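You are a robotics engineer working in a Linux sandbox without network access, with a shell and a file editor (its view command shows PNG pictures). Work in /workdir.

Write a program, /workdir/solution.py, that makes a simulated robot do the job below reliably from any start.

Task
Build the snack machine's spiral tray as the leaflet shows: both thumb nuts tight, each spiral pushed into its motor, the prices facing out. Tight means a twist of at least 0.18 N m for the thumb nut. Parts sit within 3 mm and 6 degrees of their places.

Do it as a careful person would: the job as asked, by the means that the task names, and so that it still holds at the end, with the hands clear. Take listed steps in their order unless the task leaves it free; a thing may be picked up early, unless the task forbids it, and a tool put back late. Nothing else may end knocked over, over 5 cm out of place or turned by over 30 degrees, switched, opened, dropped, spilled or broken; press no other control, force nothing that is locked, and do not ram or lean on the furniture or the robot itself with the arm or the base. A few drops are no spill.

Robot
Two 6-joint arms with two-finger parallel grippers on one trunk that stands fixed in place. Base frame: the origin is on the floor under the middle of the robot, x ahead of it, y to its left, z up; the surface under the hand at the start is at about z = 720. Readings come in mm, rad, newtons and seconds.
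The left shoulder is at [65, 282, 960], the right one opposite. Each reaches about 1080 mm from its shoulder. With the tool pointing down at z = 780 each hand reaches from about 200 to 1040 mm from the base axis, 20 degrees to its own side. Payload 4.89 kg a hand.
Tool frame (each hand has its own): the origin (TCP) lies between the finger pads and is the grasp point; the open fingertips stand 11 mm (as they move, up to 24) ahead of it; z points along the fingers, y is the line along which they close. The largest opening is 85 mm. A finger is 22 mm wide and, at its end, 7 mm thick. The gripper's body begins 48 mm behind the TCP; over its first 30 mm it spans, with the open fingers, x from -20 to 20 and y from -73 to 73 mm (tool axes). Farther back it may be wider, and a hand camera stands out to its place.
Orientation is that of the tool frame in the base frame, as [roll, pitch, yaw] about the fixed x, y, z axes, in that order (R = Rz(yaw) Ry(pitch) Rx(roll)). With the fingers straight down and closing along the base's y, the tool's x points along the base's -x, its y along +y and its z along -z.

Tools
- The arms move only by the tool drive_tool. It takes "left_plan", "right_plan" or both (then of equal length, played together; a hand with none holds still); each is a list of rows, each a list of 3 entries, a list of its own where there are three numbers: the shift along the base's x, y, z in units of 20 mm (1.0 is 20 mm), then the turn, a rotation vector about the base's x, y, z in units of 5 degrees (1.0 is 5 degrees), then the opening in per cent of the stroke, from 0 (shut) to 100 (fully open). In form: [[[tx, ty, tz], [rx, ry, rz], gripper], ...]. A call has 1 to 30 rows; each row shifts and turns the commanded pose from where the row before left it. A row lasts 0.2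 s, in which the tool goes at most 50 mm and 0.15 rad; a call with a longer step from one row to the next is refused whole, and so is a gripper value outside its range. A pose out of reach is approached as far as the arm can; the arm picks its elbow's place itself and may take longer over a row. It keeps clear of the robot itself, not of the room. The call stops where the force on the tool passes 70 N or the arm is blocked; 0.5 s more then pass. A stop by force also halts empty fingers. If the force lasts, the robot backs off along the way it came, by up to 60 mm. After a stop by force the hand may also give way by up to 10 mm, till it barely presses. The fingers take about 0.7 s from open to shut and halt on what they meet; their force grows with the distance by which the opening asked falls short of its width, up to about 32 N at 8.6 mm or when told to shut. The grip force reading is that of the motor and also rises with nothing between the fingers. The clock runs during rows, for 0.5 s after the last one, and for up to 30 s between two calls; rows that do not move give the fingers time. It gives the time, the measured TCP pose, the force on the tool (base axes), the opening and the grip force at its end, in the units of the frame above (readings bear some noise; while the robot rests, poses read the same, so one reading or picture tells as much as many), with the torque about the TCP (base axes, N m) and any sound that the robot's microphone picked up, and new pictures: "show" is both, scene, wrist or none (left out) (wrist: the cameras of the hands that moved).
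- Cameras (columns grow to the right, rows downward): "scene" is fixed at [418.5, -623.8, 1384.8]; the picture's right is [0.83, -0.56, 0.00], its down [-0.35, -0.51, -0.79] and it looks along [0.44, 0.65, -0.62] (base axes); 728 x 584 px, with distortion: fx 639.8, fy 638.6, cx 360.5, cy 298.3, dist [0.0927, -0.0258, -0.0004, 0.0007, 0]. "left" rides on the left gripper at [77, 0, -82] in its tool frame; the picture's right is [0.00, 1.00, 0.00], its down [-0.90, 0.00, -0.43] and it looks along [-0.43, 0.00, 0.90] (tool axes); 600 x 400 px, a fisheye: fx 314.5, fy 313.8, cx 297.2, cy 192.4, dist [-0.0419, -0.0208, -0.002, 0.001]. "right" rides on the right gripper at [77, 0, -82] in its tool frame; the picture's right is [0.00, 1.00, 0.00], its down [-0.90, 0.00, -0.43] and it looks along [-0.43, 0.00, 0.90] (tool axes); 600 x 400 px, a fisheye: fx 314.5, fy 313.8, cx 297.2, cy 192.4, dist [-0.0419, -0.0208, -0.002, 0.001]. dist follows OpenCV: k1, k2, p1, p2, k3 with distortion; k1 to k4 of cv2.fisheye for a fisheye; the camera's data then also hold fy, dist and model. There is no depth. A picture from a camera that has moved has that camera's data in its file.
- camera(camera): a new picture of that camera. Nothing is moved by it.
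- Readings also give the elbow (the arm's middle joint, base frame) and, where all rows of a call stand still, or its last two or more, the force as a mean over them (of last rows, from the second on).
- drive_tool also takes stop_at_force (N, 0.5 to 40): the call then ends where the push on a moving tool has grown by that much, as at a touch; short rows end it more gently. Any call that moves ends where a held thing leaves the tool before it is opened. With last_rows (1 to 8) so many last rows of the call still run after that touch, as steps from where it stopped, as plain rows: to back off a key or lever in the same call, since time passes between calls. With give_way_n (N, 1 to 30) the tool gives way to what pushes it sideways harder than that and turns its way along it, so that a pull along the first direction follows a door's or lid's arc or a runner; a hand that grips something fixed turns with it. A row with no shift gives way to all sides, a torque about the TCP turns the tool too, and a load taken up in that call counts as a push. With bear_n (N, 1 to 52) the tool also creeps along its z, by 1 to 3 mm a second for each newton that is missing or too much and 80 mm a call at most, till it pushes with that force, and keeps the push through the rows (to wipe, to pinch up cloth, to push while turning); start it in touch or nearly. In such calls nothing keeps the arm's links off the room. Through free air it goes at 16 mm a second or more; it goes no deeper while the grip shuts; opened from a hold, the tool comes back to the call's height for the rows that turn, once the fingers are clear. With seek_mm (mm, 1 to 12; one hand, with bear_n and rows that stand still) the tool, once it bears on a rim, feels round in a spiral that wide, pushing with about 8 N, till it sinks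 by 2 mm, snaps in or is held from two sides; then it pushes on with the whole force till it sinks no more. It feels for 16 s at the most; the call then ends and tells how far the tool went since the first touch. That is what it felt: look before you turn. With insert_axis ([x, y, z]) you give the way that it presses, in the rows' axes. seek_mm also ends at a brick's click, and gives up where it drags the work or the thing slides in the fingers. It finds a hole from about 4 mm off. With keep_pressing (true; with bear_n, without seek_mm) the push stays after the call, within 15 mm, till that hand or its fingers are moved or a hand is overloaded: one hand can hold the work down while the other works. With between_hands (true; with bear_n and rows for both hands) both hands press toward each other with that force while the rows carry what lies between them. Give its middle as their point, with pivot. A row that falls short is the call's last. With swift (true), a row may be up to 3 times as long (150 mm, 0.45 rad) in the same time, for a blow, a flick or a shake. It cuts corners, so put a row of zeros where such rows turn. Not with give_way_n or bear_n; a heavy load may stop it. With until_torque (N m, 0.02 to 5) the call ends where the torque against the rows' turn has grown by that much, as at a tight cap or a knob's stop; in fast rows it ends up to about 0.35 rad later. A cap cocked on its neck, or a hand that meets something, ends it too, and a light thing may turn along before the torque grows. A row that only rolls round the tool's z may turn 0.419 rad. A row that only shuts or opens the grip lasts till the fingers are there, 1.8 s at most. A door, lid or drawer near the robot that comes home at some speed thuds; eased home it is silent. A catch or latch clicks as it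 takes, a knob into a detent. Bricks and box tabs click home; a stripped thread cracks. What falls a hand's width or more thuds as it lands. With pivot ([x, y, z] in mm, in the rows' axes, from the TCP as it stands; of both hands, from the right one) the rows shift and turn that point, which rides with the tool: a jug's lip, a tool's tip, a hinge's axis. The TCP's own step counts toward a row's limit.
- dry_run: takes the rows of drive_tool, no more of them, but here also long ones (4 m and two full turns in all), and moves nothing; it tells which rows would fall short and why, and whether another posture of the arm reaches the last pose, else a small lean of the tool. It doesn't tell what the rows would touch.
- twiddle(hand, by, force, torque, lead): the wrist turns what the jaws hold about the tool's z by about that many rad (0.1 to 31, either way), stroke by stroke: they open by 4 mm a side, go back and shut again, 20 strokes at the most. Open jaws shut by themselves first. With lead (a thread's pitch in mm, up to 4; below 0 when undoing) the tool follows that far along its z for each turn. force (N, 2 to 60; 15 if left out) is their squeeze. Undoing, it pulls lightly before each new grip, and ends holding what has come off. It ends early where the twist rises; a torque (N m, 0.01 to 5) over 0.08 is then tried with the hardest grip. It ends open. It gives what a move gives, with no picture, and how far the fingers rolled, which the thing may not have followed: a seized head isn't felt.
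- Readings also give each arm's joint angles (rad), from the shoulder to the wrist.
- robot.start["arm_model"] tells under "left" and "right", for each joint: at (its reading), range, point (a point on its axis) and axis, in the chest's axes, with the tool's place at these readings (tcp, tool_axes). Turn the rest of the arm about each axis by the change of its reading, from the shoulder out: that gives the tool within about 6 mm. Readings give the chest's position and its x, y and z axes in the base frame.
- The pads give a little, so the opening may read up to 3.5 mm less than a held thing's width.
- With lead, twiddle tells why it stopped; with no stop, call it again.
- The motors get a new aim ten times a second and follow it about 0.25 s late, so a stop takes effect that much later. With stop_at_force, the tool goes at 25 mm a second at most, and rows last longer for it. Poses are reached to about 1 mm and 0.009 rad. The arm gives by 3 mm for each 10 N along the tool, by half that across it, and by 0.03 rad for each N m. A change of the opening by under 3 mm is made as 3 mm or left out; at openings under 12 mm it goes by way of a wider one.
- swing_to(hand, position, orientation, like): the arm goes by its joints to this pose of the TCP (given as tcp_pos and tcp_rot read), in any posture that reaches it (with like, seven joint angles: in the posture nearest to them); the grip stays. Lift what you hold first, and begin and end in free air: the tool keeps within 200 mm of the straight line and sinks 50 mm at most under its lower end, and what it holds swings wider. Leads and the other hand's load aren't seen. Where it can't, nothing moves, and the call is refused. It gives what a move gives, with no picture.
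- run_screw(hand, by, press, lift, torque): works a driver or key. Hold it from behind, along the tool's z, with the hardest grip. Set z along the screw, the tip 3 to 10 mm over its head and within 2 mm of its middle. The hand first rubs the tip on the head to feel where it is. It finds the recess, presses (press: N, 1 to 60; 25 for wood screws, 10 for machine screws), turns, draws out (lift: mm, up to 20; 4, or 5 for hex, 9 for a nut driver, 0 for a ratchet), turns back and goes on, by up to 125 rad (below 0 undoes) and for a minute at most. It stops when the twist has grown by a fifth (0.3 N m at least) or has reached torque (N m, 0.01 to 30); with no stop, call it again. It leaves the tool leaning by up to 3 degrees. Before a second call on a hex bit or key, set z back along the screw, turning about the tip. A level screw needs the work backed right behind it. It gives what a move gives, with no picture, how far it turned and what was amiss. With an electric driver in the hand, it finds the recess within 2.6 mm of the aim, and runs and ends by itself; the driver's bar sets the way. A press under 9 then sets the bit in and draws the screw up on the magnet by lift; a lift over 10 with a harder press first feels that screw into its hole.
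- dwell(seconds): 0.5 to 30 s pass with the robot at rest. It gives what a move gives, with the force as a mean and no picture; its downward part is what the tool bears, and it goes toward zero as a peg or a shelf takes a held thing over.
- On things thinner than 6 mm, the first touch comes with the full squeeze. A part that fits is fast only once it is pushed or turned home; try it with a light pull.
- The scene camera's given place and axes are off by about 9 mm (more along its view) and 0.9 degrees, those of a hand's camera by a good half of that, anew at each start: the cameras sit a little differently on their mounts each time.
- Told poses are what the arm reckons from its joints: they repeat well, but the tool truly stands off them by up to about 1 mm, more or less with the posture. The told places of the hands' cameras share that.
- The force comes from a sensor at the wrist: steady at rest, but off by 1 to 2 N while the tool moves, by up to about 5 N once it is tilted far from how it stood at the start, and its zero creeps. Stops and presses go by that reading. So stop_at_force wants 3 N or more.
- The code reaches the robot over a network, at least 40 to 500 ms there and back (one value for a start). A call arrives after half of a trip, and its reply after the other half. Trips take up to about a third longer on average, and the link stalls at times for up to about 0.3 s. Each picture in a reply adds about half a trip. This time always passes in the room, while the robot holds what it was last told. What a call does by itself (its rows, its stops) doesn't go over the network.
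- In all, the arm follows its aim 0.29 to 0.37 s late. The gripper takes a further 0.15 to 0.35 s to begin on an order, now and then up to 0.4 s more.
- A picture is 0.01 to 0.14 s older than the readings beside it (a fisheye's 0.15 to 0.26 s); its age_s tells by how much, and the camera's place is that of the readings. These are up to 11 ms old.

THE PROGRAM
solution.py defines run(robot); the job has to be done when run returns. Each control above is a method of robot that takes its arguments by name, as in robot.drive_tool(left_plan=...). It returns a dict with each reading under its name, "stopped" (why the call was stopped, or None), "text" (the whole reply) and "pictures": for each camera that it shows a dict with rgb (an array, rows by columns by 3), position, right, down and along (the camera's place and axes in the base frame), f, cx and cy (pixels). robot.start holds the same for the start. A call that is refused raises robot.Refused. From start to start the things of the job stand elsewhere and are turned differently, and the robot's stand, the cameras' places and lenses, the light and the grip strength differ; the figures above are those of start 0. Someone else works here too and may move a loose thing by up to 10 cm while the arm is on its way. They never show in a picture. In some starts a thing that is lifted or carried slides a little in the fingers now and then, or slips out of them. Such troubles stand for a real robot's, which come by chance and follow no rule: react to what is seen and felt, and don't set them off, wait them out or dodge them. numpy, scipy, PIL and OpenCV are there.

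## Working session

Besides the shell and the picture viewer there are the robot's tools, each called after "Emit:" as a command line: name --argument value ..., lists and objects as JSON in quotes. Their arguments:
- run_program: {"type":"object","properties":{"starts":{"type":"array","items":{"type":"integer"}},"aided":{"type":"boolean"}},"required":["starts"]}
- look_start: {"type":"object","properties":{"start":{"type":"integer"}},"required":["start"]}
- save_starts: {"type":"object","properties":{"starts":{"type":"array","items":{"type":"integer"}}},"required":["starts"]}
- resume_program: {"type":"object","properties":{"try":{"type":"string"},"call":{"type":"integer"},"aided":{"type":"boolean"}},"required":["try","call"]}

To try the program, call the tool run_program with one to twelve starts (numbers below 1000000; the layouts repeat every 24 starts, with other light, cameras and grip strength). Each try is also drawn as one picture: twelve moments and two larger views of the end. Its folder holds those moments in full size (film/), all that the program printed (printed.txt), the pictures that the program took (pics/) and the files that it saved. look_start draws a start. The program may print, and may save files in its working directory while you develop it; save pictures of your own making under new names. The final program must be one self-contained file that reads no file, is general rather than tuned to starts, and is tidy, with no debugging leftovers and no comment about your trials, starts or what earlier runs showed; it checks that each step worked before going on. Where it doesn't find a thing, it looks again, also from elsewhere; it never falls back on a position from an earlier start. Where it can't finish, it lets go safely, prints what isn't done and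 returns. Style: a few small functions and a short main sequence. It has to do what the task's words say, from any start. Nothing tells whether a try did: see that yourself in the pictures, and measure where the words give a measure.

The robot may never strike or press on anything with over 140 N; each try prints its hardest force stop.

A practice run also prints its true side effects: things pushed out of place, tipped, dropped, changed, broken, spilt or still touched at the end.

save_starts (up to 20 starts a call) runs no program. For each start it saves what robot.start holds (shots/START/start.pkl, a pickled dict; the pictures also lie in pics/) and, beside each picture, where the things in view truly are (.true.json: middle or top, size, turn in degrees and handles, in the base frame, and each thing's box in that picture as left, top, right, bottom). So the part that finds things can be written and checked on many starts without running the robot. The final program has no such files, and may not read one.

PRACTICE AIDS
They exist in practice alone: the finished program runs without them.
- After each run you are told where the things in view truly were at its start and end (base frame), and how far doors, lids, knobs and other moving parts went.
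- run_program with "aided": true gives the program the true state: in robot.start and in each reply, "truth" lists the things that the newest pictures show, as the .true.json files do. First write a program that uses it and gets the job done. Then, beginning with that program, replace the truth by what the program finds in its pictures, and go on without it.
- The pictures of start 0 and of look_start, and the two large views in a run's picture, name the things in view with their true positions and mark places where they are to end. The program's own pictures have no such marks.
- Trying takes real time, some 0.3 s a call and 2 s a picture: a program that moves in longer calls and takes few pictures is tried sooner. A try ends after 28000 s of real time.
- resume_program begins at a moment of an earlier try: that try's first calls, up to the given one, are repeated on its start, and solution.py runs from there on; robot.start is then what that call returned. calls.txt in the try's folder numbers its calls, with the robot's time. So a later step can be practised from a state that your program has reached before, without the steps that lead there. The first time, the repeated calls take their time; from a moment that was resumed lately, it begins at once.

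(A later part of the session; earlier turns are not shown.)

```bash
cd /workdir && cat dev/p3_arms.py
```

```text
# ---------------------------------------------------------------- the arms

DOWN, CAMERA = pose(pitch=180), np.array([77, 0, -82])
OPEN, SPARE = 85.0, 9.0    # the widest opening; how much wider than a thing the jaws open


class Trouble(Exception):
    """A step did not work."""


class Arm:
    def __init__(self, robot, side):
        self.robot, self.side, self.sign = robot, side, 1 if side == 'left' else -1
        self.base = np.array([60, 420 * self.sign, 960])
        self.park = pose((450, 500 * self.sign, 1000)) @ DOWN
        self.mount, self.opening = UPRIGHT, OPEN
        self.read(robot.start)

    def read(self, reply):
        self.tool = pose(reply[self.side + '_tcp_pos'], *np.degrees(reply[self.side + '_tcp_rot'])[::-1])
        self.gap = reply[self.side + '_finger_gap']
        return reply['stopped']

    def posture(self, tool):
        """For a tool pose: how far the arm stretches, the hand's roll, and the wrist's joints."""
        centre = tool[:3, 3] - 242 * tool[:3, 2] - self.base
        heading = np.arctan2(centre[1], centre[0]) + self.sign * np.arcsin(134 / max(134, norm(centre[:2])))
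        across = np.array([-np.sin(heading), np.cos(heading), 0])
        link = unit(np.cross(tool[:3, 2], across))
        joints = centre - np.array([0 * link, 100 * link, 100 * link + 134 * self.sign * -across])
        return norm(joints[2]), np.arctan2(-link @ tool[:3, 1], -link @ tool[:3, 0]), joints + self.base

    def reaches(self, tool):
        stretch, roll, _ = self.posture(tool)
        return stretch < 808 and abs(roll) < 2.9

    def path(self, start, goal, count):
        """Poses on the straight way, turning the way round that the wrist can follow."""
        rolls = np.linspace(self.posture(start)[1], self.posture(goal)[1], count + 1)
        for share, roll in zip(np.linspace(0, 1, count + 1), rolls):
            frame = start + share * (goal - start)
            z = unit(frame[:3, 2])
            y = unit(np.cross(z, X))
            frame[:3, :3] = np.column_stack([np.cross(y, z), y, z])
            yield frame @ pose(yaw=np.degrees(self.posture(frame)[1] - roll))

    def steps(self, start, goal, stride):
        turn = max(norm(offset(*pair)[3:]) for pair in pairwise(self.path(start, goal, 8)))
        count = np.ceil(max(8 * turn / 0.12, norm(offset(start, goal)[:3]) / stride) - 0.001)
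        return [offset(*pair) for pair in pairwise(self.path(start, goal, int(count)))]

    def drive(self, steps, **options):
        """Plays the steps as rows. Returns why the arm was stopped, if it was."""
        rows = [[list(s[:3] / 20), list(np.degrees(s[3:]) / 5), self.opening / OPEN * 100] for s in steps]
        for first in range(0, len(rows), 30):
            reply = self.robot.drive_tool(**{self.side + '_plan': rows[first:first + 30]}, **options)
            if self.read(reply):
                return reply['stopped']
        return None

    def move(self, *way, stride=40):
        """Goes through free air by these poses and comes to rest."""
        steps = [step for pair in pairwise((self.tool, *way)) for step in self.steps(*pair, stride)]
        stopped = self.drive(steps + [np.zeros(6)] * 2)
        if stopped or norm(offset(self.tool, way[-1])[:3]) > 12:
            raise Trouble(f'the {self.side} arm did not arrive ({stopped})')

    def settle(self, goal):
        """Goes to the pose and takes out what the arm misses it by."""
        self.move(goal, stride=15)
        for _ in range(4):
            miss = offset(self.tool, goal)
            if norm(miss * [1, 1, 0.3, 30, 30, 60]) < 0.35:
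                break
            self.drive([0.6 * miss, np.zeros(6)])

    def feel(self, shift, force, stride=2.0):
        """Shifts the tool until it touches something. Returns how much of the way is left."""
        start, count = self.tool, int(norm(shift) / stride) + 1
        self.drive([np.r_[shift / count, 0, 0, 0]] * count, stop_at_force=force)
        return norm(shift) - offset(start, self.tool)[:3] @ unit(shift)

    def seek(self):
        """Feels round for the hole on whose rim the held thing bears."""
        self.drive([np.zeros(6)] * 2, bear_n=8, seek_mm=3, insert_axis=[0, 0, -1])

    def jaws(self, opening):
        self.opening = opening
        self.drive([np.zeros(6)])

    def holds(self, width):
        return self.opening == 0 and self.gap > width / 2

    def rise(self, height):
        self.move(raised(self.tool, height), stride=20)

    def shoot(self):
        picture = self.robot.camera(camera=self.side)['pictures'][self.side]
        return Shot(picture, self.tool, self.gap, self.mount)


def clearance(arm, tool, opening, obstacles):
    """How far the hand and the wrist stay from the obstacle points, up to 20 mm."""
    back = inv(tool)
    joints = apply(back, arm.posture(tool)[2])
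    boxes = np.vstack([hand_boxes(opening), [block((100, 100, 100), joint) for joint in joints]])
    points, room = apply(back, obstacles), 20.0
    for group in (boxes[:6], boxes[6:11], boxes[11:]):
        near = ((points > group.min((0, 1)) - room) & (points < group.max((0, 1)) + room)).all(1)
        room = min(room, distance(points[near], group))
    return room


# ---------------------------------------------------------------- the table and what is on it

PARTS = {BAR: 1, DIVIDER: 3, **{tag: 1 for tag in TAGS.values()}, MOTOR: 4, NUT: 2, SPIRAL: 4}
SURVEY = {'left': [(640, 200), (780, 170), (640, 400), (720, 560), (880, 400), (900, 560)],
          'right': [(640, -60), (640, -300), (760, -180), (880, -90), (900, -330)]}
SIGHT_LINES = [np.array([-x, y, 1]) for x, y in ((0.18, 0), (0.53, 0), (0.27, 0.53), (0.27, -0.53))]
TRACKING = (8, 8, 0.4, 0.001, 0.001, 0.05)


class Bench:
    """The two arms and what they have seen of the things on the table."""

    def __init__(self, robot):
        self.arms = [Arm(robot, side) for side in SURVEY]
        self.active = self.tray = self.leaflet = self.handled = None
        self.loose, self.fitted, self.refuted, self.racks = [], [], [], np.zeros((0, 3))

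    def things(self, without=None):
        return [t for t in [self.tray, self.leaflet] + self.fitted + self.loose if t not in (None, without)]

    def obstacles(self, without=None):
        """Points on everything but the table top and the tray's floor, and under the fitted bar."""
        points = [apply(t.pose, t.kind.skin[t.kind.skin[:, 2] > FLOOR] if t is self.tray else t.kind.skin)
                  for t in self.things(without)]
        points += [apply(raised(t.pose, -drop), BAR.skin) for t in self.fitted if t.kind is BAR for drop in (16, 32)]
        return np.vstack(points + [self.racks])

    def way_out(self, arm, tool):
        """Poses that lead up over the things and back from the leaflet."""
        top = raised(tool, max(0, TABLE + (130 if arm.opening else 175) - tool[2, 3]))
        while arm.posture(top)[0] > 808:
            top[:2, 3] += 5 * unit(arm.base[:2] - top[:2, 3])
        if self.leaflet is None:
            return [top]
        beyond = max(0, apply(inv(self.leaflet.pose), top[:3, 3])[0] + 90)
        return [top, pose(-beyond * self.leaflet.pose[:3, 0]) @ top]

    def fly(self, arm, goal):
        arm.move(*self.way_out(arm, arm.tool), *self.way_out(arm, goal)[::-1], goal)

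    def bring(self, arm, goal):
        """Takes one arm to a pose in free air, with the other one out of its way."""
        if self.active is not arm:
            idle = self.arms[arm is self.arms[0]]
            self.fly(idle, idle.park)
            self.active = arm
        self.fly(arm, goal)

    def shoot_from(self, arm, tool):
        arm.opening = OPEN
        self.bring(arm, tool)
        return arm.shoot()

    def viewpoints(self, arm, target, heights):
        """Yields tool poses with the target in clear view, each with the way from it to the camera."""
        outward = np.degrees(np.arctan2(*(target - arm.base)[1::-1]))
        leaflet = apply(self.leaflet.pose, LEAFLET.skin) if self.leaflet else np.zeros((0, 3))
        for yaw, lean, sight, height in product(range(0, 360, 45), (0, 30), SIGHT_LINES, heights):
            tool = pose(height * Z, outward, -lean) @ pose(yaw=yaw) @ DOWN
            eye, ray = apply(tool, CAMERA), tool[:3, :3] @ sight
            back = ray / ray[2] * (TABLE + eye[2] - target[2])
            tool[:3, 3] += target + back - eye
            if arm.reaches(tool) and clearance(arm, tool, OPEN, leaflet) > 15:
                yield tool, back

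    def look_at(self, thing, sides):
        """Close shots of a thing, from as near to these directions as one of the arms gets."""
        target, others = thing.pose[:3, 3] + 0.6 * thing.kind.half_height(thing.pose) * Z, self.things(thing)

        def hidden(back):
            return any(shaded(*np.split(apply(inv(t.pose), [target + back, target]), 2), t.kind.boxes)[0]
                       for t in others)

        def choice(arm):
            views = [(tool, back, norm(back) / 100 + 0.15 * abs(arm.posture(tool)[1]) + 4 * (1 + tool[2, 2])
                      + 2 * hidden(back)) for tool, back in self.viewpoints(arm, target, (135, 200))]
            picks = [min(((cost - 8 * unit(back) @ unit(side), tool) for tool, back, cost in views),
                         key=lambda v: v[0], default=(np.inf, None)) for side in sides]
            return sum(cost for cost, _ in picks) + 0.5 * (arm is not self.active), arm, picks

        cost, arm, picks = min(map(choice, self.arms), key=lambda c: c[0])
        return [self.shoot_from(arm, tool) for _, tool in picks if cost < np.inf]

    def load(self):
        return self.fitted + [thing for thing in self.loose if lies_on(self.tray, thing)]

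    def shift_tray(self, frame):
        """Notes a new pose of the tray; what lies on it goes along."""
        for thing in self.load():
            thing.pose = frame @ inv(self.tray.pose) @ thing.pose
        self.tray.pose = frame

    def follow_tray(self, shots, held=()):
        """Measures the tray anew in shots that show it, or the motors and the bar fitted to it."""
        whole = copy(TRAY)
        whole.edges = np.vstack([TRAY.edges] + [moved(t.kind.edges, inv(self.tray.pose) @ t.pose)
                                                for t in self.fitted if t.kind in (MOTOR, BAR)])
        for search in (False, True):
            guess = find_tray(shots) if search else self.tray
            if guess is None:
                break
            level = Thing(whole, pose((*guess.pose[:2, 3], TABLE), np.degrees(np.arctan2(*guess.pose[1::-1, 0]))))
            others = [Thing(t.kind, level.pose @ inv(self.tray.pose) @ t.pose) for t in self.load()]
            fits = [fit(shots, level, TRACKING, [level, *others, *held], slack) for slack in (3, 9)]
            tray, share = fits[int(fits[1][1] > fits[0][1] + 0.05)]
            if share > 0.45:
                return self.shift_tray(tray.pose)
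        raise Trouble('the tray is not where it was')

    def calibrate(self, arm, shots):
        """Finds the tray if need be, and how the arm's camera truly sits."""
        self.tray = self.tray or find_tray(shots)
        if self.tray is None:
            raise Trouble('the tray is not in view')
        views = list(self.viewpoints(arm, self.tray.pose[:3, 3], (180,)))
        for roll in (-1.5, 0, 1.5, 2.7):
            tool = min(views, key=lambda v: abs(arm.posture(v[0])[1] - roll) + norm(v[1]) / 50 + 6 * v[0][2, 2])[0]
            shots = shots + [self.shoot_from(arm, tool)]
        points = apply(self.tray.pose, TRAY.edges[:, :3])
        mount, frame, residual = calibrate([s for s in shots if s.sees(points).mean() > 0.4], self.tray)
        if residual > 0.5:
            self.tray = None
            raise Trouble('the shots of the tray do not agree')
        arm.mount, self.tray.pose = mount, frame
        for shot in shots:
            shot.camera = shot.told @ mount
        return shots

    def survey(self, yaw=0):
        """Looks for the loose things all over the table, and closely round the one last handled."""
        shots = []
        for arm in sorted(self.arms, key=lambda arm: arm is not (self.active or self.arms[0])):
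            own = []
            for spot in SURVEY[arm.side]:
                tool = pose((*spot, TABLE + 265), yaw * arm.sign) @ DOWN
                own.append(self.shoot_from(arm, self.way_out(arm, tool)[0]))
            shots += self.calibrate(arm, own) if arm.mount is UPRIGHT else own
        self.follow_tray(best_shots(shots, self.tray, self.load(), 3))
        if self.handled:
            shots += self.look_at(self.handled, [Z + 0.6 * side for side in (X, Y, -X, -Y)])
        overview, expected = Overview(shots), self.things()
        self.leaflet = (detect(overview, LEAFLET, 1, [self.tray], expected) or [self.leaflet])[0]
        self.racks, self.loose = find_racks(overview, self.tray), []
        expected = [t for t in expected if t not in self.fitted]
        for kind, count in PARTS.items():
            wanted = count - sum(t.kind is kind for t in self.fitted)
            self.loose += detect(overview, kind, wanted, self.things(), expected, self.refuted)

    def examine(self, thing):
        """Looks at both broad sides of a thing, or else at its ends, to find how it lies and faces."""
        level = [unit(thing.pose[:3, i] * [1, 1, 0]) for i in np.argsort(thing.kind.size) if abs(thing.pose[2, i]) < 0.8]
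        self.handled, fits = thing, []
        for side in (level[0] + 0.3 * level[-1], 0.5 * level[0] - 0.8 * level[-1]):
            shots = self.look_at(thing, [Z + 0.55 * side, Z - 0.55 * side])
            if lies_on(self.tray, thing):
                self.follow_tray(shots)
            fits.append(identify(shots, thing, self.things(thing)))
            if fits[-1][1] > LIKELY:
                break
        seen, score = max(fits, key=lambda f: f[1])
        if score < DOUBTFUL + 0.03:
            self.refuted.append(copy(thing))
            raise Trouble(f'the {thing.kind.name} is not where it was')
        thing.pose = seen.pose
```

```bash
cd /workdir && cat dev/p4_job.py
```

```text
# ---------------------------------------------------------------- choosing grasps

LIFT = 60.0       # how far the hand goes straight down to a thing and up from it
REGRASP = 5.0     # the cost of setting a thing down on the way
PEG = 21.0        # how far a spiral is pushed along its lane
HUB = 61.5        # where along a spiral the pads hold both its hub and its wire


@dataclass
class Hop:
    """One carry: the grasp is the tool in the thing's frame, the goal lies in the tray's frame."""
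    cost: float
    arm: Arm
    grasp: np.ndarray
    width: float
    goal: np.ndarray


def closings(thing):
    """The level directions along which the jaws can close on the thing, with its width."""
    axes, size = thing.pose[:3, :3].T, thing.kind.size
    if thing.kind is SPIRAL:
        return [(sign * unit(np.cross(Z, axes[0])), size[1]) for sign in (1, -1)]
    if thing.kind is NUT:
        return [((thing.pose @ twin)[:3, 0], size[0]) for twin in NUT.twins]
    return [(sign * axis, width) for axis, width in zip(axes, size) for sign in (1, -1)
            if width < 60 and abs(axis[2]) < 0.6]


def spots_along(thing, along):
    """Where the pads may hold the thing, measured from its middle along a direction, with the cost."""
    if thing.kind is SPIRAL:
        return [(HUB * np.sign(along @ thing.pose[:3, 0]), 0.0), (20.0, 2.0), (-20.0, 2.0)]
    length = abs(along @ thing.pose[:3, :3]) @ thing.kind.size
    shares = (0,) if thing.kind is NUT else (0, 0.18, -0.18, 0.33, -0.33)
    return [(s * length, 12 * s ** 2 + abs(s) * length / 60) for s in shares if abs(s) * length < 55]


def grasps(thing):
    """All grasps of the thing as it lies, the plainest first: cost, tool in its frame, width."""
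    kind, found = thing.kind, []
    top = kind.half_height(thing.pose)
    for (y, width), tilt, bite in product(closings(thing), (0, 15, -15, 28, -28, 38, -38, 45, -45), kind.bites):
        along, tool = unit(np.cross(Z, y)), np.eye(4)
        tool[:3, :3] = np.column_stack([along, y, np.cross(along, y)]) @ pose(pitch=tilt)[:3, :3]
        sine, cosine = abs(np.sin(np.radians(tilt))), np.cos(np.radians(tilt))
        tips = top - min(bite, 2 * top - 1.0) + 11 * sine
        grip = 0 if kind is SPIRAL else min(tips + 9 * cosine, top - 2)
        for aside, cost in spots_along(thing, along):
            ahead = (grip - tips) / cosine - fingertip(width)
            tool[:3, 3] = thing.pose[:3, 3] + aside * along + grip * Z + ahead * tool[:3, 2]
            found.append((cost + (tilt / 28) ** 2 + (bite != kind.bites[0]), inv(thing.pose) @ tool, width))
    return sorted(found, key=lambda grasp: grasp[0])


def strain(arm, tool, width, obstacles):
    """How awkward a tool pose is for the arm: infinite if out of reach or in the way of things."""
    if tool[2, 2] > -0.62 or not (arm.reaches(tool) and arm.reaches(raised(tool, LIFT))):
        return np.inf
    room, (stretch, roll, _) = clearance(arm, tool, width + SPARE, obstacles), arm.posture(tool)
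    return np.inf if room < 0.8 else 4 / min(room, 10) + max(0, stretch - 785) / 15 + 0.05 * abs(roll)


def nearby(obstacles, frame):
    """The obstacles that a hand can meet at that place."""
    return obstacles[norm(obstacles[:, :2] - frame[:2, 3], axis=1) < 150 + 2 * (obstacles[:, 2] - TABLE)]


def best_hop(bench, thing, goals, obstacles):
    """The cheapest carry to one of the goals; each comes with the cost of what is left after it."""
    best, least = Hop(np.inf, None, None, 0, None), min(left for _, left in goals) + 0.4
    here, there = nearby(obstacles, thing.pose), {}
    for plain, grasp, width in grasps(thing):
        if plain + least + 0.4 > best.cost:
            break
        if distance(apply(inv(grasp), thing.kind.skin), hand_boxes(width)[6:]) < 2:
            continue
        for arm in bench.arms:
            first = plain + strain(arm, thing.pose @ grasp, width, here)
            for goal, left in goals:
                unfit = thing.kind is SPIRAL and not left and grasp[0, 3] < HUB - 25
                if first + left + 0.4 < best.cost and not unfit:
                    frame, key = bench.tray.pose @ goal, tuple(goal[:2, 3])
                    there[key] = there[key] if key in there else nearby(obstacles, frame)
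                    cost = first + left + strain(arm, frame @ grasp, width, there[key])
                    best = Hop(cost, arm, grasp, width, goal) if cost < best.cost else best
    return best


def ways_to_sit(thing, seat):
    if thing.kind is SPIRAL:
        return [seat @ pose(roll=np.degrees(np.arctan2(*thing.pose[2, 1:3])))]
    return [seat @ twin for twin in thing.kind.twins]


def stopovers(bench, thing, seat, obstacles):
    """Free places in the tray where the thing can wait for another grasp."""
    kind = thing.kind
    if kind is SPIRAL:
        return [pose(-PEG * X) @ way for way in ways_to_sit(thing, seat)]
    if kind.holder:
        seats = [seat for other, seat in SEATS if (other.size == kind.size).all()]
        return [seat @ flip for seat in seats for flip in FLIPS[:2] if not any(
            norm(apply(bench.tray.pose, seat[:3, 3]) - t.pose[:3, 3]) < 20 for t in bench.things(thing)[1:])]
    lying = [r for rest in kind.rests[1:] for r in (rest, rest.T) if r[2, :3] @ thing.pose[2, :3] > 0.7 * thing.pose[2, 2] + 0.5]
    rests = [UPRIGHT] + lying
    spots = [pose((x, y, FLOOR + kind.half_height(rest)), yaw) @ rest for rest in rests
             for x, y in ((-45, -112), (-45, 0), (-45, 112), (10, -75), (10, 75)) for yaw in range(0, 360, 45)]
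    points = apply(inv(bench.tray.pose), nearby(obstacles, bench.tray.pose))
    return [spot for spot in spots if distance(apply(inv(spot), points), kind.boxes) > 4]


def plan(bench, thing, seat, obstacles, stops=2):
    """The next carry on the thing's way to its seat: straight there, or to a stopover."""
    goals = [(way, 0.0) for way in ways_to_sit(thing, seat)]
    hop = best_hop(bench, thing, goals, obstacles)
    untried = stopovers(bench, thing, seat, obstacles) if stops and hop.cost > REGRASP + 3 else []
    while untried:
        hopes = [(spot, REGRASP + 3 + 12 * (spot[2, 2] < 0.5)) for spot in untried]
        hop = best_hop(bench, thing, goals + hopes, obstacles)
        if not any(hop.goal is spot for spot in untried):
            return hop
        untried = [spot for spot in untried if spot is not hop.goal]
        onward = plan(bench, Thing(thing.kind, bench.tray.pose @ hop.goal), seat, obstacles, stops - 1)
        goals.append((hop.goal, REGRASP + onward.cost))
        if onward.cost < 3 + 12 * (hop.goal[2, 2] < 0.5) + 2:
            break
    return best_hop(bench, thing, goals, obstacles) if len(goals) > 1 else hop


# ---------------------------------------------------------------- handling

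# How freely a fit may move a held thing, in the tool's axes: as it was taken, and after a slide.
GRIPPED, SLIDING = (0.08, 1, 0.02, 0.001, 0.001, 0.002), (4, 1, 4, 0.003, 0.15, 0.003)


def close_in(arm, tool, depth):
    """Lowers the open hand over a thing, minding the last part of the way."""
    arm.settle(raised(tool, depth + 6))
    if arm.feel((tool[2, 3] - arm.tool[2, 3]) * Z, 8, stride=4) > 3:
        raise Trouble('something is in the way of the fingers')


def pick(bench, thing, hop):
    """Grips and lifts the thing. Returns its pose in the tool's frame."""
    arm = hop.arm
    arm.opening = hop.width + SPARE
    bench.bring(arm, raised(thing.pose @ hop.grasp, LIFT))
    seen, score = judge([arm.shoot()], thing, (3, 3, 0.05, 0.001, 0.001, 0.02), bench.things(thing), (1.5, 3))
    if score < DOUBTFUL - 0.05:
        raise Trouble(f'the {thing.kind.name} has been moved')
    thing.pose = seen.pose
    close_in(arm, thing.pose @ hop.grasp, thing.kind.bites[0])
    arm.jaws(0)
    if abs(arm.gap - hop.width + 1) > 2 + hop.width / 20:
        raise Trouble(f'the jaws missed the {thing.kind.name}')
    aimed = inv(hop.grasp)
    return nudged(aimed, offset(aimed, inv(arm.tool) @ thing.pose) * [1, 0, 1, 0, 1, 0])


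def sight(bench, thing, hop, held, trust=0.15):
    """Measures the tray and the held thing in one picture. Returns the thing's pose in the tool."""
    arm = hop.arm
    if not arm.holds(hop.width):
        raise Trouble(f'the {thing.kind.name} slipped out')
    shots, axes = [arm.shoot()], arm.tool[:3, :3]
    seen, share = fit(shots, Thing(thing.kind, arm.tool @ held), GRIPPED, axes=axes, slack=2)
    slides = [pose(12 * Z, pitch=turn) @ pose((drop - 12) * Z) for drop in (0, 5, 10) for turn in (0, 10, -10)]
    fits = [fit(shots, Thing(thing.kind, arm.tool @ slide @ held), SLIDING, axes=axes)
            for slide in (slides if share < 0.5 else slides[:1])]
    slid, better = max(fits, key=lambda f: f[1])
    seen = slid if better > share + trust else seen
    bench.follow_tray(shots, [seen])
    return inv(arm.tool) @ seen.pose


def sink(arm, goal, depth):
    """Lowers the held thing into its seat, feeling for it from the rim. True if it went home."""
    arm.settle(raised(goal, depth + 10))
    arm.feel((goal[2, 3] - 6 - arm.tool[2, 3]) * Z, 8 if depth else 4)
    if depth and arm.tool[2, 3] - goal[2, 3] > depth / 2:
        arm.seek()
    return arm.tool[2, 3] - goal[2, 3] < max(depth / 2, 5)


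def plug(arm, along):
    """Pushes the peg of the spiral that lies in its lane into the motor. True if it went home."""
    arm.rise(0.8)
    start = arm.tool
    if arm.feel((PEG + 12) * along, 7, stride=1.0) < 17:
        return True
    arm.move(start, stride=10)
    return False


def unplug(bench, thing, arm):
    """Draws a gripped spiral back along its lane if its peg is in a motor or under the bar."""
    beyond = apply(inv(bench.tray.pose) @ thing.pose, SPIRAL.skin)[:, 0].max() - 74
    if thing.kind is SPIRAL and lies_on(bench.tray, thing) and beyond > 0:
        arm.move(pose(-beyond * bench.tray.pose[:3, 0]) @ arm.tool, stride=4)


def place(bench, thing, hop, gripped, seated):
    """Carries the gripped thing to the hop's goal and sets it in."""
    arm, kind = hop.arm, thing.kind
    depth = kind.depth if seated or kind.holder else 0
    plugged = seated and kind is SPIRAL
    landing = pose(-PEG * X * plugged) @ hop.goal
    bench.bring(arm, raised(bench.tray.pose @ landing @ inv(gripped), LIFT + 20))
    held = sight(bench, thing, hop, gripped)
    for trust in (0.15, 0, 0.3, 0):
        arm.move(raised(bench.tray.pose @ landing @ inv(held), depth + 12), stride=20)
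        held = sight(bench, thing, hop, gripped, trust)
        home = sink(arm, bench.tray.pose @ landing @ inv(held), depth)
        if plug(arm, bench.tray.pose[:3, 0]) if plugged else home:
            thing.pose = bench.tray.pose @ hop.goal
            return
    raise Trouble(f'the {kind.name} does not go in')


def let_go(arm, width):
    arm.jaws(min(OPEN, width + SPARE))
    arm.rise(LIFT)


def whereabouts(bench, thing, lost, goal):
    """Where to look first for a thing that left the fingers at that pose."""
    if norm((lost - bench.tray.pose @ goal)[:2, 3]) < 20:
        return bench.tray.pose @ goal
    return raised(lost, thing.pose[2, 3] - lost[2, 3])


def carry(bench, thing, hop, seated):
    """Makes one hop. A thing that cannot be set in goes back to where it came from."""
    arm = hop.arm
    try:
        held = pick(bench, thing, hop)
        unplug(bench, thing, arm)
        origin = arm.tool
        bench.loose.remove(thing)
        try:
            arm.rise(LIFT)
            place(bench, thing, hop, held, seated)
        except Trouble:
            arm.jaws(0)
            if arm.holds(hop.width):
                arm.rise(20)
                bench.bring(arm, raised(origin, LIFT))
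                sink(arm, origin, 25 if thing.kind.holder else 0)
            else:
                thing.pose = whereabouts(bench, thing, arm.tool @ held, hop.goal)
            raise
        finally:
            bench.loose.append(thing)
    finally:
        let_go(arm, hop.width)


# ---------------------------------------------------------------- the job

SEATS = ([(MOTOR, pose((95, y, 34))) for y in LANES.values()] + [(BAR, pose((95, 0, 68)))]
         + [(NUT, pose((95, y, 87.5))) for y in STUDS] + [(SPIRAL, pose((0.7, y, 31))) for y in LANES.values()]
         + [(DIVIDER, pose((-12, y, 32))) for y in CLIPS]
         + [(TAGS[colour], pose((-108, y, 22))) for colour, y in LANES.items()])
TIGHT_NUT = 81.5    # the height of its middle
NEAREST = 570.0     # the tray is drawn no nearer to the robot than this


def sits(bench, thing, seat):
    """Whether the thing was seen in that seat, the right way round."""
    allowed = {NUT: (3, 3, 8, 0.1, 0.1, 1), SPIRAL: (2.5, 4.5, 3, 1, 0.08, 0.08)}.get(thing.kind, (3, 3, 3, 0.1, 0.1, 0.1))
    seen = inv(bench.tray.pose) @ thing.pose
    return any((abs(offset(way, seen)) < allowed).all() for way in ways_to_sit(thing, seat))


def persist(bench, step, *details):
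    """Does a step. After any trouble it looks over the table again and begins the step anew."""
    for attempt in range(7):
        try:
            if attempt:
                bench.survey(20 * (attempt % 3 - 1))
            return step(bench, *details)
        except Trouble as trouble:
            print(f'Trouble: {trouble}.')
    raise Trouble('the same step failed again and again')


def install(bench, kind, seat, fitting=True):
    """Brings a loose thing of a kind into the seat, hop by hop, and sees that it is there."""
    target = apply(bench.tray.pose, seat[:3, 3])
    for thing in sorted((t for t in bench.loose if t.kind is kind), key=lambda t: norm(t.pose[:3, 3] - target)):
        for _ in range(6):
            bench.examine(thing)
            if sits(bench, thing, seat):
                return thing
            hop = plan(bench, thing, seat, bench.obstacles(thing))
            if hop.cost == np.inf:
                break
            carry(bench, thing, hop, fitting and norm(hop.goal[:3, 3] - seat[:3, 3]) < 1)
    raise Trouble(f'there is no {kind.name} that can be brought to its place')


def free_shift(bench):
    """The way over the table that brings the tray nearest without its meeting anything."""
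    points = bench.obstacles(bench.tray)
    local = apply(inv(bench.tray.pose), points)
    points = points[(abs(local[:, :2]) > TRAY.size[:2] / 2).any(1)]
    room = apply(bench.tray.pose, corners(TRAY.boxes[:1]))[:, 0].min() - NEAREST
    shifts = [np.array([-x, y, 0.0]) for x in np.arange(room, 15, -10) for y in range(-40, 41, 10)]
    outline = np.array([block((*TRAY.size[:2], 200))])
    margin = min(10, distance(apply(inv(bench.tray.pose), points), outline) - 0.5)
    for shift in sorted(shifts, key=lambda s: s[0] + 0.7 * abs(s[1])):
        if all(distance(apply(inv(bench.tray.pose), points - share * shift), outline) > margin
               for share in np.linspace(1, 0.1, 10)):
            return shift
    return None


def drag_tray(bench, shift):
    """Slides the tray by its nearest middle clip, with the fingers against the walls behind that."""
    arm, width = bench.arms[0], 10.2
    outward = bench.tray.pose[0, 0] > 0
    handle = pose((-89.5 if outward else 65, 0, FLOOR + 2.5 + fingertip(width)), 0 if outward else 180) @ DOWN
    arm.opening = width + SPARE
    bench.bring(arm, raised(bench.tray.pose @ handle, LIFT + 30))
    bench.follow_tray([arm.shoot()])
    try:
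        close_in(arm, bench.tray.pose @ handle, 20)
        arm.jaws(0)
        left = arm.feel(shift, 35, stride=5)
        bench.shift_tray(pose(shift - left * unit(shift)) @ bench.tray.pose)
        arm.move(pose(4 * -unit(shift)) @ arm.tool)
    finally:
        let_go(arm, width)
    bench.follow_tray(bench.look_at(bench.tray, [Z]))


def fetch_tray(bench):
    """Draws the tray toward the robot, so that the left hand reaches straight down all over it."""
    spots = [pose((x, y, 150)) @ DOWN for x in (-108, 95) for y in (-112, 112)]
    if any(bench.arms[0].posture(bench.tray.pose @ spot)[0] > 785 for spot in spots):
        install(bench, BAR, pose((0, 0, FLOOR + 6)), fitting=False)
        if (shift := free_shift(bench)) is not None:
            drag_tray(bench, shift)


def tighten(bench, nut, seat):
    """Runs the nut down its stud until the twist rises, and sees that it has come down."""
    for _ in range(3):
        spot = pose(apply(bench.tray.pose, (*seat[:2, 3], 0))[:3] * [1, 1, 0] + nut.pose[2, 3] * Z)
        tools = [raised(spot, fingertip(28) - 1.5) @ twin @ DOWN for twin in NUT.twins]
        arm = min(bench.arms, key=lambda arm: arm.posture(tools[0])[0])
        tool = min(tools, key=lambda tool: abs(arm.posture(tool)[1]))
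        arm.opening = 28 + SPARE
        bench.bring(arm, raised(tool, LIFT))
        close_in(arm, tool, 12)
        for _ in range(6):
            stopped = arm.read(arm.robot.twiddle(hand=arm.side, by=31, force=15, torque=0.3, lead=1.0))
            if stopped:
                break
        arm.opening = arm.gap
        arm.rise(LIFT)
        bench.examine(nut)
        if 'twist' in (stopped or '') and apply(inv(bench.tray.pose), nut.pose[:3, 3])[2] < TIGHT_NUT + 2:
            return
    raise Trouble('a thumb nut does not come tight')


def fit_part(bench, kind, seat):
    thing = install(bench, kind, seat)
    if kind is NUT:
        tighten(bench, thing, seat)
    elif kind is not SPIRAL:
        thing.pose = bench.tray.pose @ seat
    bench.loose.remove(thing)
    bench.fitted.append(thing)


def empty_seats(bench):
    return [(kind, seat) for kind, seat in SEATS
            if not any(t.kind is kind and sits(bench, t, seat) for t in bench.fitted)]


def inspect(bench):
    """Looks at the finished tray. Parts in its lanes that have left their seats count as loose again."""
    shots = bench.look_at(bench.tray, [Z + 0.5 * side for side in (X, Y, -X, -Y)])
    bench.follow_tray(shots)
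    for thing in [t for t in bench.fitted if t.kind not in (MOTOR, BAR, NUT)]:
        seen, score = judge(shots, thing, LEANING, bench.things(thing), (1, 2))
        if score < DOUBTFUL or norm(offset(thing.pose, seen.pose)[:3]) > 3:
            bench.fitted.remove(thing)
            bench.loose.append(thing)


def prepare(bench):
    persist(bench, Bench.survey)
    persist(bench, fetch_tray)


def build(bench):
    for _ in range(3):
        for kind, seat in empty_seats(bench):
            persist(bench, fit_part, kind, seat)
        persist(bench, inspect)
        if not empty_seats(bench):
            return
    raise Trouble('parts keep leaving their seats')


def withdraw(bench):
    for arm in bench.arms:
        try:
            bench.fly(arm, arm.park)
        except (Trouble, arm.robot.Refused) as trouble:
            print(f'Not parked: {trouble}.')


def run(robot):
    bench = Bench(robot)
    try:
        prepare(bench)
        build(bench)
        print('The tray is built.')
    except (Trouble, robot.Refused) as trouble:
        print(f'Not done: {trouble}. Still to fit:', ', '.join(kind.name for kind, _ in empty_seats(bench)))
    withdraw(bench)
```

```bash
cd /workdir && cat dev/log.py dev/build.sh dev/resume.sh dev/rv.py dev/sub.py dev/x_drop.py; cat dev/t_far.py; cat dev/t_search.py; nproc; free -g
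```

```text
# ---- dev logging
import time as _time, pickle as _pickle, traceback as _tb
np.set_printoptions(precision=1, suppress=True, linewidth=200)
_state = dict(t=0.0, calls=-2, pics=0)
def _yaw(T): return round(float(np.degrees(np.arctan2(T[1, 0], T[0, 0]))), 1)
def _d(o): return o * [1, 1, 1, 57.3, 57.3, 57.3]
def _s(v):
    if isinstance(v, Thing): return '%s%s y%.1f up%.2f' % (v.kind.name, v.pose[:3, 3], _yaw(v.pose), v.pose[2, 2])
    if isinstance(v, Kind): return v.name
    if isinstance(v, Hop): return 'hop %.1f %s' % (v.cost, v.arm and '%s w%d goal%s y%d' % (v.arm.side, v.width, v.goal[:3, 3], _yaw(v.goal)))
    if isinstance(v, np.ndarray) and v.shape == (4, 4): return str(v[:3, 3])
    if isinstance(v, float): return '%.2f' % v
    if isinstance(v, (tuple, list)): return '(' + ', '.join(_s(x) for x in v) + ')'
    if isinstance(v, (Bench, Shot, Overview)): return ''
    if isinstance(v, Arm): return v.side[0]
    return str(v)
def _log(*a): print('%4d c%d p%d' % (_state['t'], _state['calls'], _state['pics']), *a, flush=True)
def _wrap(owner, name, text):
    g = globals(); f = getattr(owner, name) if owner else g[name]
    def w(*a, **k):
        t0 = _time.process_time(); r = f(*a, **k); dt = _time.process_time() - t0
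        s = text(r, *a, **k)
        if s is not None: _log(name, s, '[%.0fs]' % dt if dt > 3 else '')
        return r
    setattr(owner, name, w) if owner else g.__setitem__(name, w)
def _read(r, arm, reply):
    _state['t'] = reply['time_s']; arm.F = np.array(reply[arm.side + '_contact_force']); arm.M = np.array(reply[arm.side + '_moment']); _state['calls'] += 1
    x = [l for l in reply['text'].split('\n') if not l.startswith(('left', 'right', 'chest', 'time_s', 'stopped')) and l.strip()] if _state['t'] else []
    if x or r and 'as much as was asked' not in r: return '%s %s' % ((r or '')[:90], ' | '.join(x)[:200])
def _shoot(r, arm): _state['pics'] += 1; _state['calls'] += 1; _SH.append((_state['calls'], r.camera, r.told, arm.tool, arm.gap, arm.side))
_SH = []
_wrap(Arm, 'read', _read); _wrap(Arm, 'shoot', _shoot)
_wrap(Arm, 'settle', lambda r, a, g: '%s err %s' % (g[:3, 3], _d(offset(g, a.tool))))
_wrap(Arm, 'feel', lambda r, a, s, f, *_, **k: '%s left %.1f F %s M %s gap %.1f' % (s, r, a.F, a.M * 100, a.gap))
_wrap(Arm, 'seek', lambda r, a: '%s F %s' % (a.tool[:3, 3], a.F))
_wrap(Arm, 'jaws', lambda r, a, o: 'gap %.1f F %s' % (a.gap, a.F) if o == 0 else None)
_wrap(None, 'calibrate', lambda r, s, t: '%d shots mount %s res %.2f' % (len(s), _d(offset(UPRIGHT, r[0])), r[2]))
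_wrap(Bench, 'survey', lambda r, b, *a: '\n    ' + '\n    '.join(_s(t) for t in b.things() if t not in b.fitted))
_wrap(None, 'plan', lambda r, b, t, s, o, stops=None: None if stops is not None else _s(r) + (' tilt %.0f at %s' % (np.degrees(np.arccos(-(t.pose @ r.grasp)[2, 2] * .99999)), r.grasp[:3, 3]) if r.arm else ''))
_wrap(None, 'free_shift', lambda r, b: str(r))
_ident, _fit, _judge = identify, fit, judge
import sys as _sys
def identify(*a):
    r = _ident(*a)
    if _sys._getframe(1).f_code.co_name == 'examine': _log('examine', _s(r), 'moved', _d(offset(a[1].pose, r[0].pose)))
    return r
def judge(*a, **k):
    r = _judge(*a, **k)
    if _sys._getframe(1).f_code.co_name in ('pick', 'inspect'): _log(a[1].kind.name, 'above %.2f' % r[1], _d(offset(a[1].pose, r[0].pose)))
    return r
_notes = []
def fit(*a, **k):
    r = _fit(*a, **k); f = _sys._getframe(1); n = f.f_code.co_name
    if n == '<listcomp>': n = f.f_back.f_code.co_name
    if n in ('sight', 'follow_tray'):
        o = offset(a[1].pose, r[0].pose); ax = k.get('axes', AXES)
        _notes.append('%s %.2f %s' % (a[1].kind.name[:3], r[1], _d(np.r_[o[:3] @ ax, o[3:] @ ax])))
    return r
def _flush(r, *a):
    s = '; '.join(_notes if len(_notes) < 5 else _notes[:2] + ['..%d..' % len(_notes)] + _notes[-1:]); _notes.clear(); return s
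_wrap(None, 'sight', _flush)
_ft = Bench.follow_tray
def _follow(b, shots, held=()):
    try: return _ft(b, shots, held)
    finally:
        if not held: _log('tray', _flush(0), _s(b.tray))
Bench.follow_tray = _follow
_install = install
def install(bench, kind, seat, **k):
    _log('=== install', kind.name, seat[:3, 3])
    _pickle.dump(dict(calls=_state['calls'], mounts=[a.mount for a in bench.arms], racks=bench.racks, tray=bench.tray.pose, leaflet=bench.leaflet.pose,
        loose=[(t.kind.name, t.pose) for t in bench.loose], fitted=[(t.kind.name, t.pose) for t in bench.fitted]), open('state%02d.pkl' % len(bench.fitted), 'wb'))
    return _install(bench, kind, seat, **k)
_run = run
def run(robot):
    try: _run(robot)
    finally: _pickle.dump(_SH, open('shots.pkl', 'wb'))
#!/bin/bash
cd /workdir; cat dev/p1_shapes.py dev/p2_vision.py dev/p3_arms.py dev/p4_job.py > solution.py
[ "$1" = final ] || cat dev/log.py "$@" >> solution.py
python -c "import solution"
#!/bin/bash
# usage: dev/resume.sh runs/016_start0 05 [extra files] -> builds solution.py that goes on from that state; prints the call number
cd /workdir; python - "$1" "$2" <<'P'
import sys, pickle, base64
st = pickle.load(open('%s/state%s.pkl' % tuple(sys.argv[1:3]), 'rb'))
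if '016_start0' in sys.argv[1]: st['calls'] -= 2
open('/tmp/resume.py', 'w').write('''
import base64 as _b
_ST = _pickle.loads(_b.b64decode(%r))
_state['calls'] = _ST['calls'] - 2
def prepare(b):
    K = {k.name: k for k in PARTS}
    b.tray, b.leaflet, b.racks = Thing(TRAY, _ST['tray']), Thing(LEAFLET, _ST['leaflet']), _ST['racks']
    b.loose = [Thing(K[k], T) for k, T in _ST['loose']]; b.fitted = [Thing(K[k], T) for k, T in _ST['fitted']]
    for t, (k, s) in zip(b.fitted, SEATS):
        if k not in (NUT, SPIRAL): t.pose = b.tray.pose @ s
    for a, m in zip(b.arms, _ST['mounts']): a.mount = m
''' % base64.b64encode(pickle.dumps(st)))
print('call', st['calls'])
P
shift; shift; dev/build.sh /tmp/resume.py "$@"
import sys, glob, pickle, json, time, os, copy
sys.path.insert(0, 'dev')
exec(''.join(open('dev/%s.py' % f).read() for f in ('p1_shapes', 'p2_vision', 'p3_arms', 'p4_job')))
from sheet import sheet
np.set_printoptions(precision=2, suppress=True, linewidth=170)
KINDS = {k.name: k for k in [TRAY, LEAFLET, MOTOR, BAR, NUT, SPIRAL, DIVIDER, *TAGS.values()]}
def yawof(T): return np.degrees(np.arctan2(T[1, 0], T[0, 0]))
def show(t): return '%s %s yaw %.1f up %s' % (t.kind.name, t.pose[:3, 3], yawof(t.pose), t.pose[2, :3])
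def deg(o): return o * [1, 1, 1, 57.3, 57.3, 57.3]
class Run:
    def __init__(s, d):
        s.d = d if '/' in d else glob.glob('runs/' + d + '*')[0]; s.S = pickle.load(open(s.d + '/shots.pkl', 'rb'))
        s.files = sorted((f for f in glob.glob(s.d + '/pics/*.png') if not os.path.basename(f).startswith('000') and 'scene' not in f), key=lambda f: int(os.path.basename(f).split('_')[0]))[-len(s.S):]
        s.states = sorted(glob.glob(s.d + '/state*.pkl')); s.mounts = pickle.load(open(s.states[-1], 'rb'))['mounts']
    def shot(s, p):
        c, cam, told, tool, gap, side = s.S[p - 1]; f = s.files[p - 1]; J = json.load(open(f[:-3] + 'json'))
        J['rgb'] = cv2.imread(f)[..., ::-1].copy(); sh = Shot(J, tool, gap, s.mounts[side == 'right']); sh.raw, sh.side, sh.gap, sh.J = J['rgb'], side, gap, J
        return sh
    def bench(s, n):
        st = pickle.load(open(s.d + '/state%02d.pkl' % n, 'rb'))
        class R: start = pickle.load(open('shots/0/start.pkl', 'rb'))
        b = Bench(R); b.tray, b.leaflet, b.racks = Thing(TRAY, st['tray']), Thing(LEAFLET, st['leaflet']), st['racks']
        b.loose = [Thing(KINDS[k], T) for k, T in st['loose']]; b.fitted = [Thing(KINDS[k], T) for k, T in st['fitted']]
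        return b
def draw(shot, things, k=1.5, others=()):
    im = cv2.resize(shot.raw, None, fx=k, fy=k, interpolation=cv2.INTER_CUBIC)
    for t in things:
        e = t.kind.edges; P = shot.shows(t, e[:, :3], e[:, 6:12], [o for o in things + list(others) if o is not t])[1]
        for q in (shot.project(P) + .5) * k - .5: cv2.circle(im, tuple(np.round(q * 16).astype(int)), 12, (255, 0, 255), -1, cv2.LINE_AA, 4)
    return im
def crop(shot, things, at, r=60, k=3, others=()):
    return cv2.getRectSubPix(draw(shot, things, k, others), (int(2 * r * k), int(2 * r * k)), tuple((shot.project(np.array(at, float)[None])[0] + .5) * k - .5))
p1,p2,p3,p4='dev/p1_shapes.py','dev/p2_vision.py','dev/p3_arms.py','dev/p4_job.py'
def sub(f,a,b,n=1):
    s=open(f).read(); assert s.count(a)>=1,(f,a); open(f,'w').write(s.replace(a,b,n))

# ---- dev: opens the jaws during a carry, to practise recovery
import random as _random
_rng = _random.Random(SEED)
_armed = dict(rows=None, arm=None)
def _when(kind): return None
_pick0, _drive0 = pick, Arm.drive
def pick(bench, thing, hop):
    held = _pick0(bench, thing, hop)
    _armed.update(rows=_when(thing.kind), arm=hop.arm, width=hop.width)
    return held
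def _drive(arm, steps, **options):
    n = _armed['rows']
    if n is None or arm is not _armed['arm'] or arm.opening: return _drive0(arm, steps, **options)
    if options: _armed['rows'] = None; return _drive0(arm, steps, **options)
    if n >= len(steps): _armed['rows'] -= len(steps); return _drive0(arm, steps, **options)
    _armed['rows'] = None
    rows = [[list(s[:3] / 20), list(np.degrees(s[3:]) / 5), 0 if i < n else (_armed['width'] + 6) / OPEN * 100] for i, s in enumerate(steps[:n + 3])]
    arm.read(arm.robot.drive_tool(**{arm.side + '_plan': rows[-30:]}))
    _log('INJECTED DROP at', arm.tool[:3, 3])
    return 'the held thing left the tool'
Arm.drive = _drive
exec(open('dev/rv.py').read())
for s in (29,31,35):
    R=Run('022_start%d'%s); b=R.bench(10)
    print('==',s, show(b.tray), show(b.leaflet))
    for t in b.loose: print('   ',show(t))
    t=[t for t in b.loose if t.kind is SPIRAL][0]
    obs=b.obstacles(t); here=nearby(obs,t.pose)
    seat=SEATS[10][1]
    for plain,g,w in grasps(t):
        tool=t.pose@g
        a=b.arms[0]
        if plain>4.7 or abs(plain-round(plain))>9: continue
        st,roll,_=a.posture(tool)
        way=ways_to_sit(t,seat)[0]
        out=[]
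        for goal in (way, pose(-PEG*X)@way):
          for aa in b.arms[:1]:
            T=b.tray.pose@goal@g; out.append('%.0f r%.1f c%.1f'%(*aa.posture(T)[:2],clearance(aa,T,w+SPARE,nearby(obs,T))))
        if st<830: print('%.1f'%plain, g[:3,3], 'z',tool[:3,2],'stretch %.0f %.0f roll %.1f clr %.1f'%(st,a.posture(raised(tool,LIFT))[0],roll,clearance(a,tool,w+SPARE,here)),'self %.1f'%distance(apply(inv(g), t.kind.skin), hand_boxes(w)[6:]), out)
exec(open('dev/rv.py').read())
import re
def vec(s): return np.array([float(x) for x in s.split()])
def samples():
    R=Run('023_start26'); b=Run('022_start26').bench(11); L=open(R.d+'/printed.txt').read().split('\n'); out=[]
    for i,l in enumerate(L):
        if m:=re.search(r'p(\d+) lost (.*)\[(.*)\]',l):
            p=int(m[1]); k=KINDS[m[2]]; at=vec(m[3])
            j=max(q for q in range(i) if ' examine ' in L[q]); src=vec(re.search(r'\[(.*?)\]',L[j])[1])
            b.loose=[t for t in b.loose if norm(t.pose[:3,3]-src)>6]
            out.append((R,list(range(p+1,p+5)),k,at,list(b.things())))
    R=Run('022_start38'); b=R.bench(14); b.loose=[t for t in b.loose if 'blue' not in t.kind.name]
    p=int([re.search(r' p(\d+) ',l)[1] for l in open(R.d+'/printed.txt') if ' survey' in l and int(l.split()[0])>1590][0])
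    out.append((R,list(range(p-3,p+1)),TAGS['blue'],np.array([600,270,740.]),b.things()))
    R=Run('022_start9'); b=R.bench(12)
    out.append((R,[159,160],DIVIDER,apply(b.tray.pose,(-12,0,32)),b.things()))
    R=Run('022_start26'); b=R.bench(12)
    out.append((R,[127,128],DIVIDER,apply(b.tray.pose,(-12,0,32)),[t for t in b.things() if t.kind is not DIVIDER or t in b.fitted]))
    return out
if __name__=='__main__':
    ims=[]; S=samples()
    for n in (map(int,sys.argv[1:]) if sys.argv[1:] else range(len(S))):
        R,ps,k,at,others=S[n]
        shots=[R.shot(p) for p in ps]; t0=time.time()
        V=Volume(shots,k,at,110,others); t1=time.time()
        G=list(islice(V.guesses(),12)); t2=time.time(); F=[]
        for g,s in G:
            g=judge(shots,g,LEANING,others)[0]
            F.append(identify(shots,g,others))
        i=int(np.argmax([f[1] for f in F]))
        print(n,show(F[i][0]),'rank',i,'vol',np.array([s for _,s in G[:6]]),'fit',np.array([f[1] for f in F]),'%.0f %.0f %.0f s'%(t1-t0,t2-t1,time.time()-t2))
        ims+=[crop(s,[F[i][0]],F[i][0].pose[:3,3],100,1.5,others) for s in (shots[0],shots[-1])]
    sheet(ims+[ims[0]*0]*(-len(ims)%6),6,'/tmp/s.png')
2
               total        used        free      shared  buff/cache   available
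Mem:               3           0           3           0           0           3
Swap:              0           0           0
```

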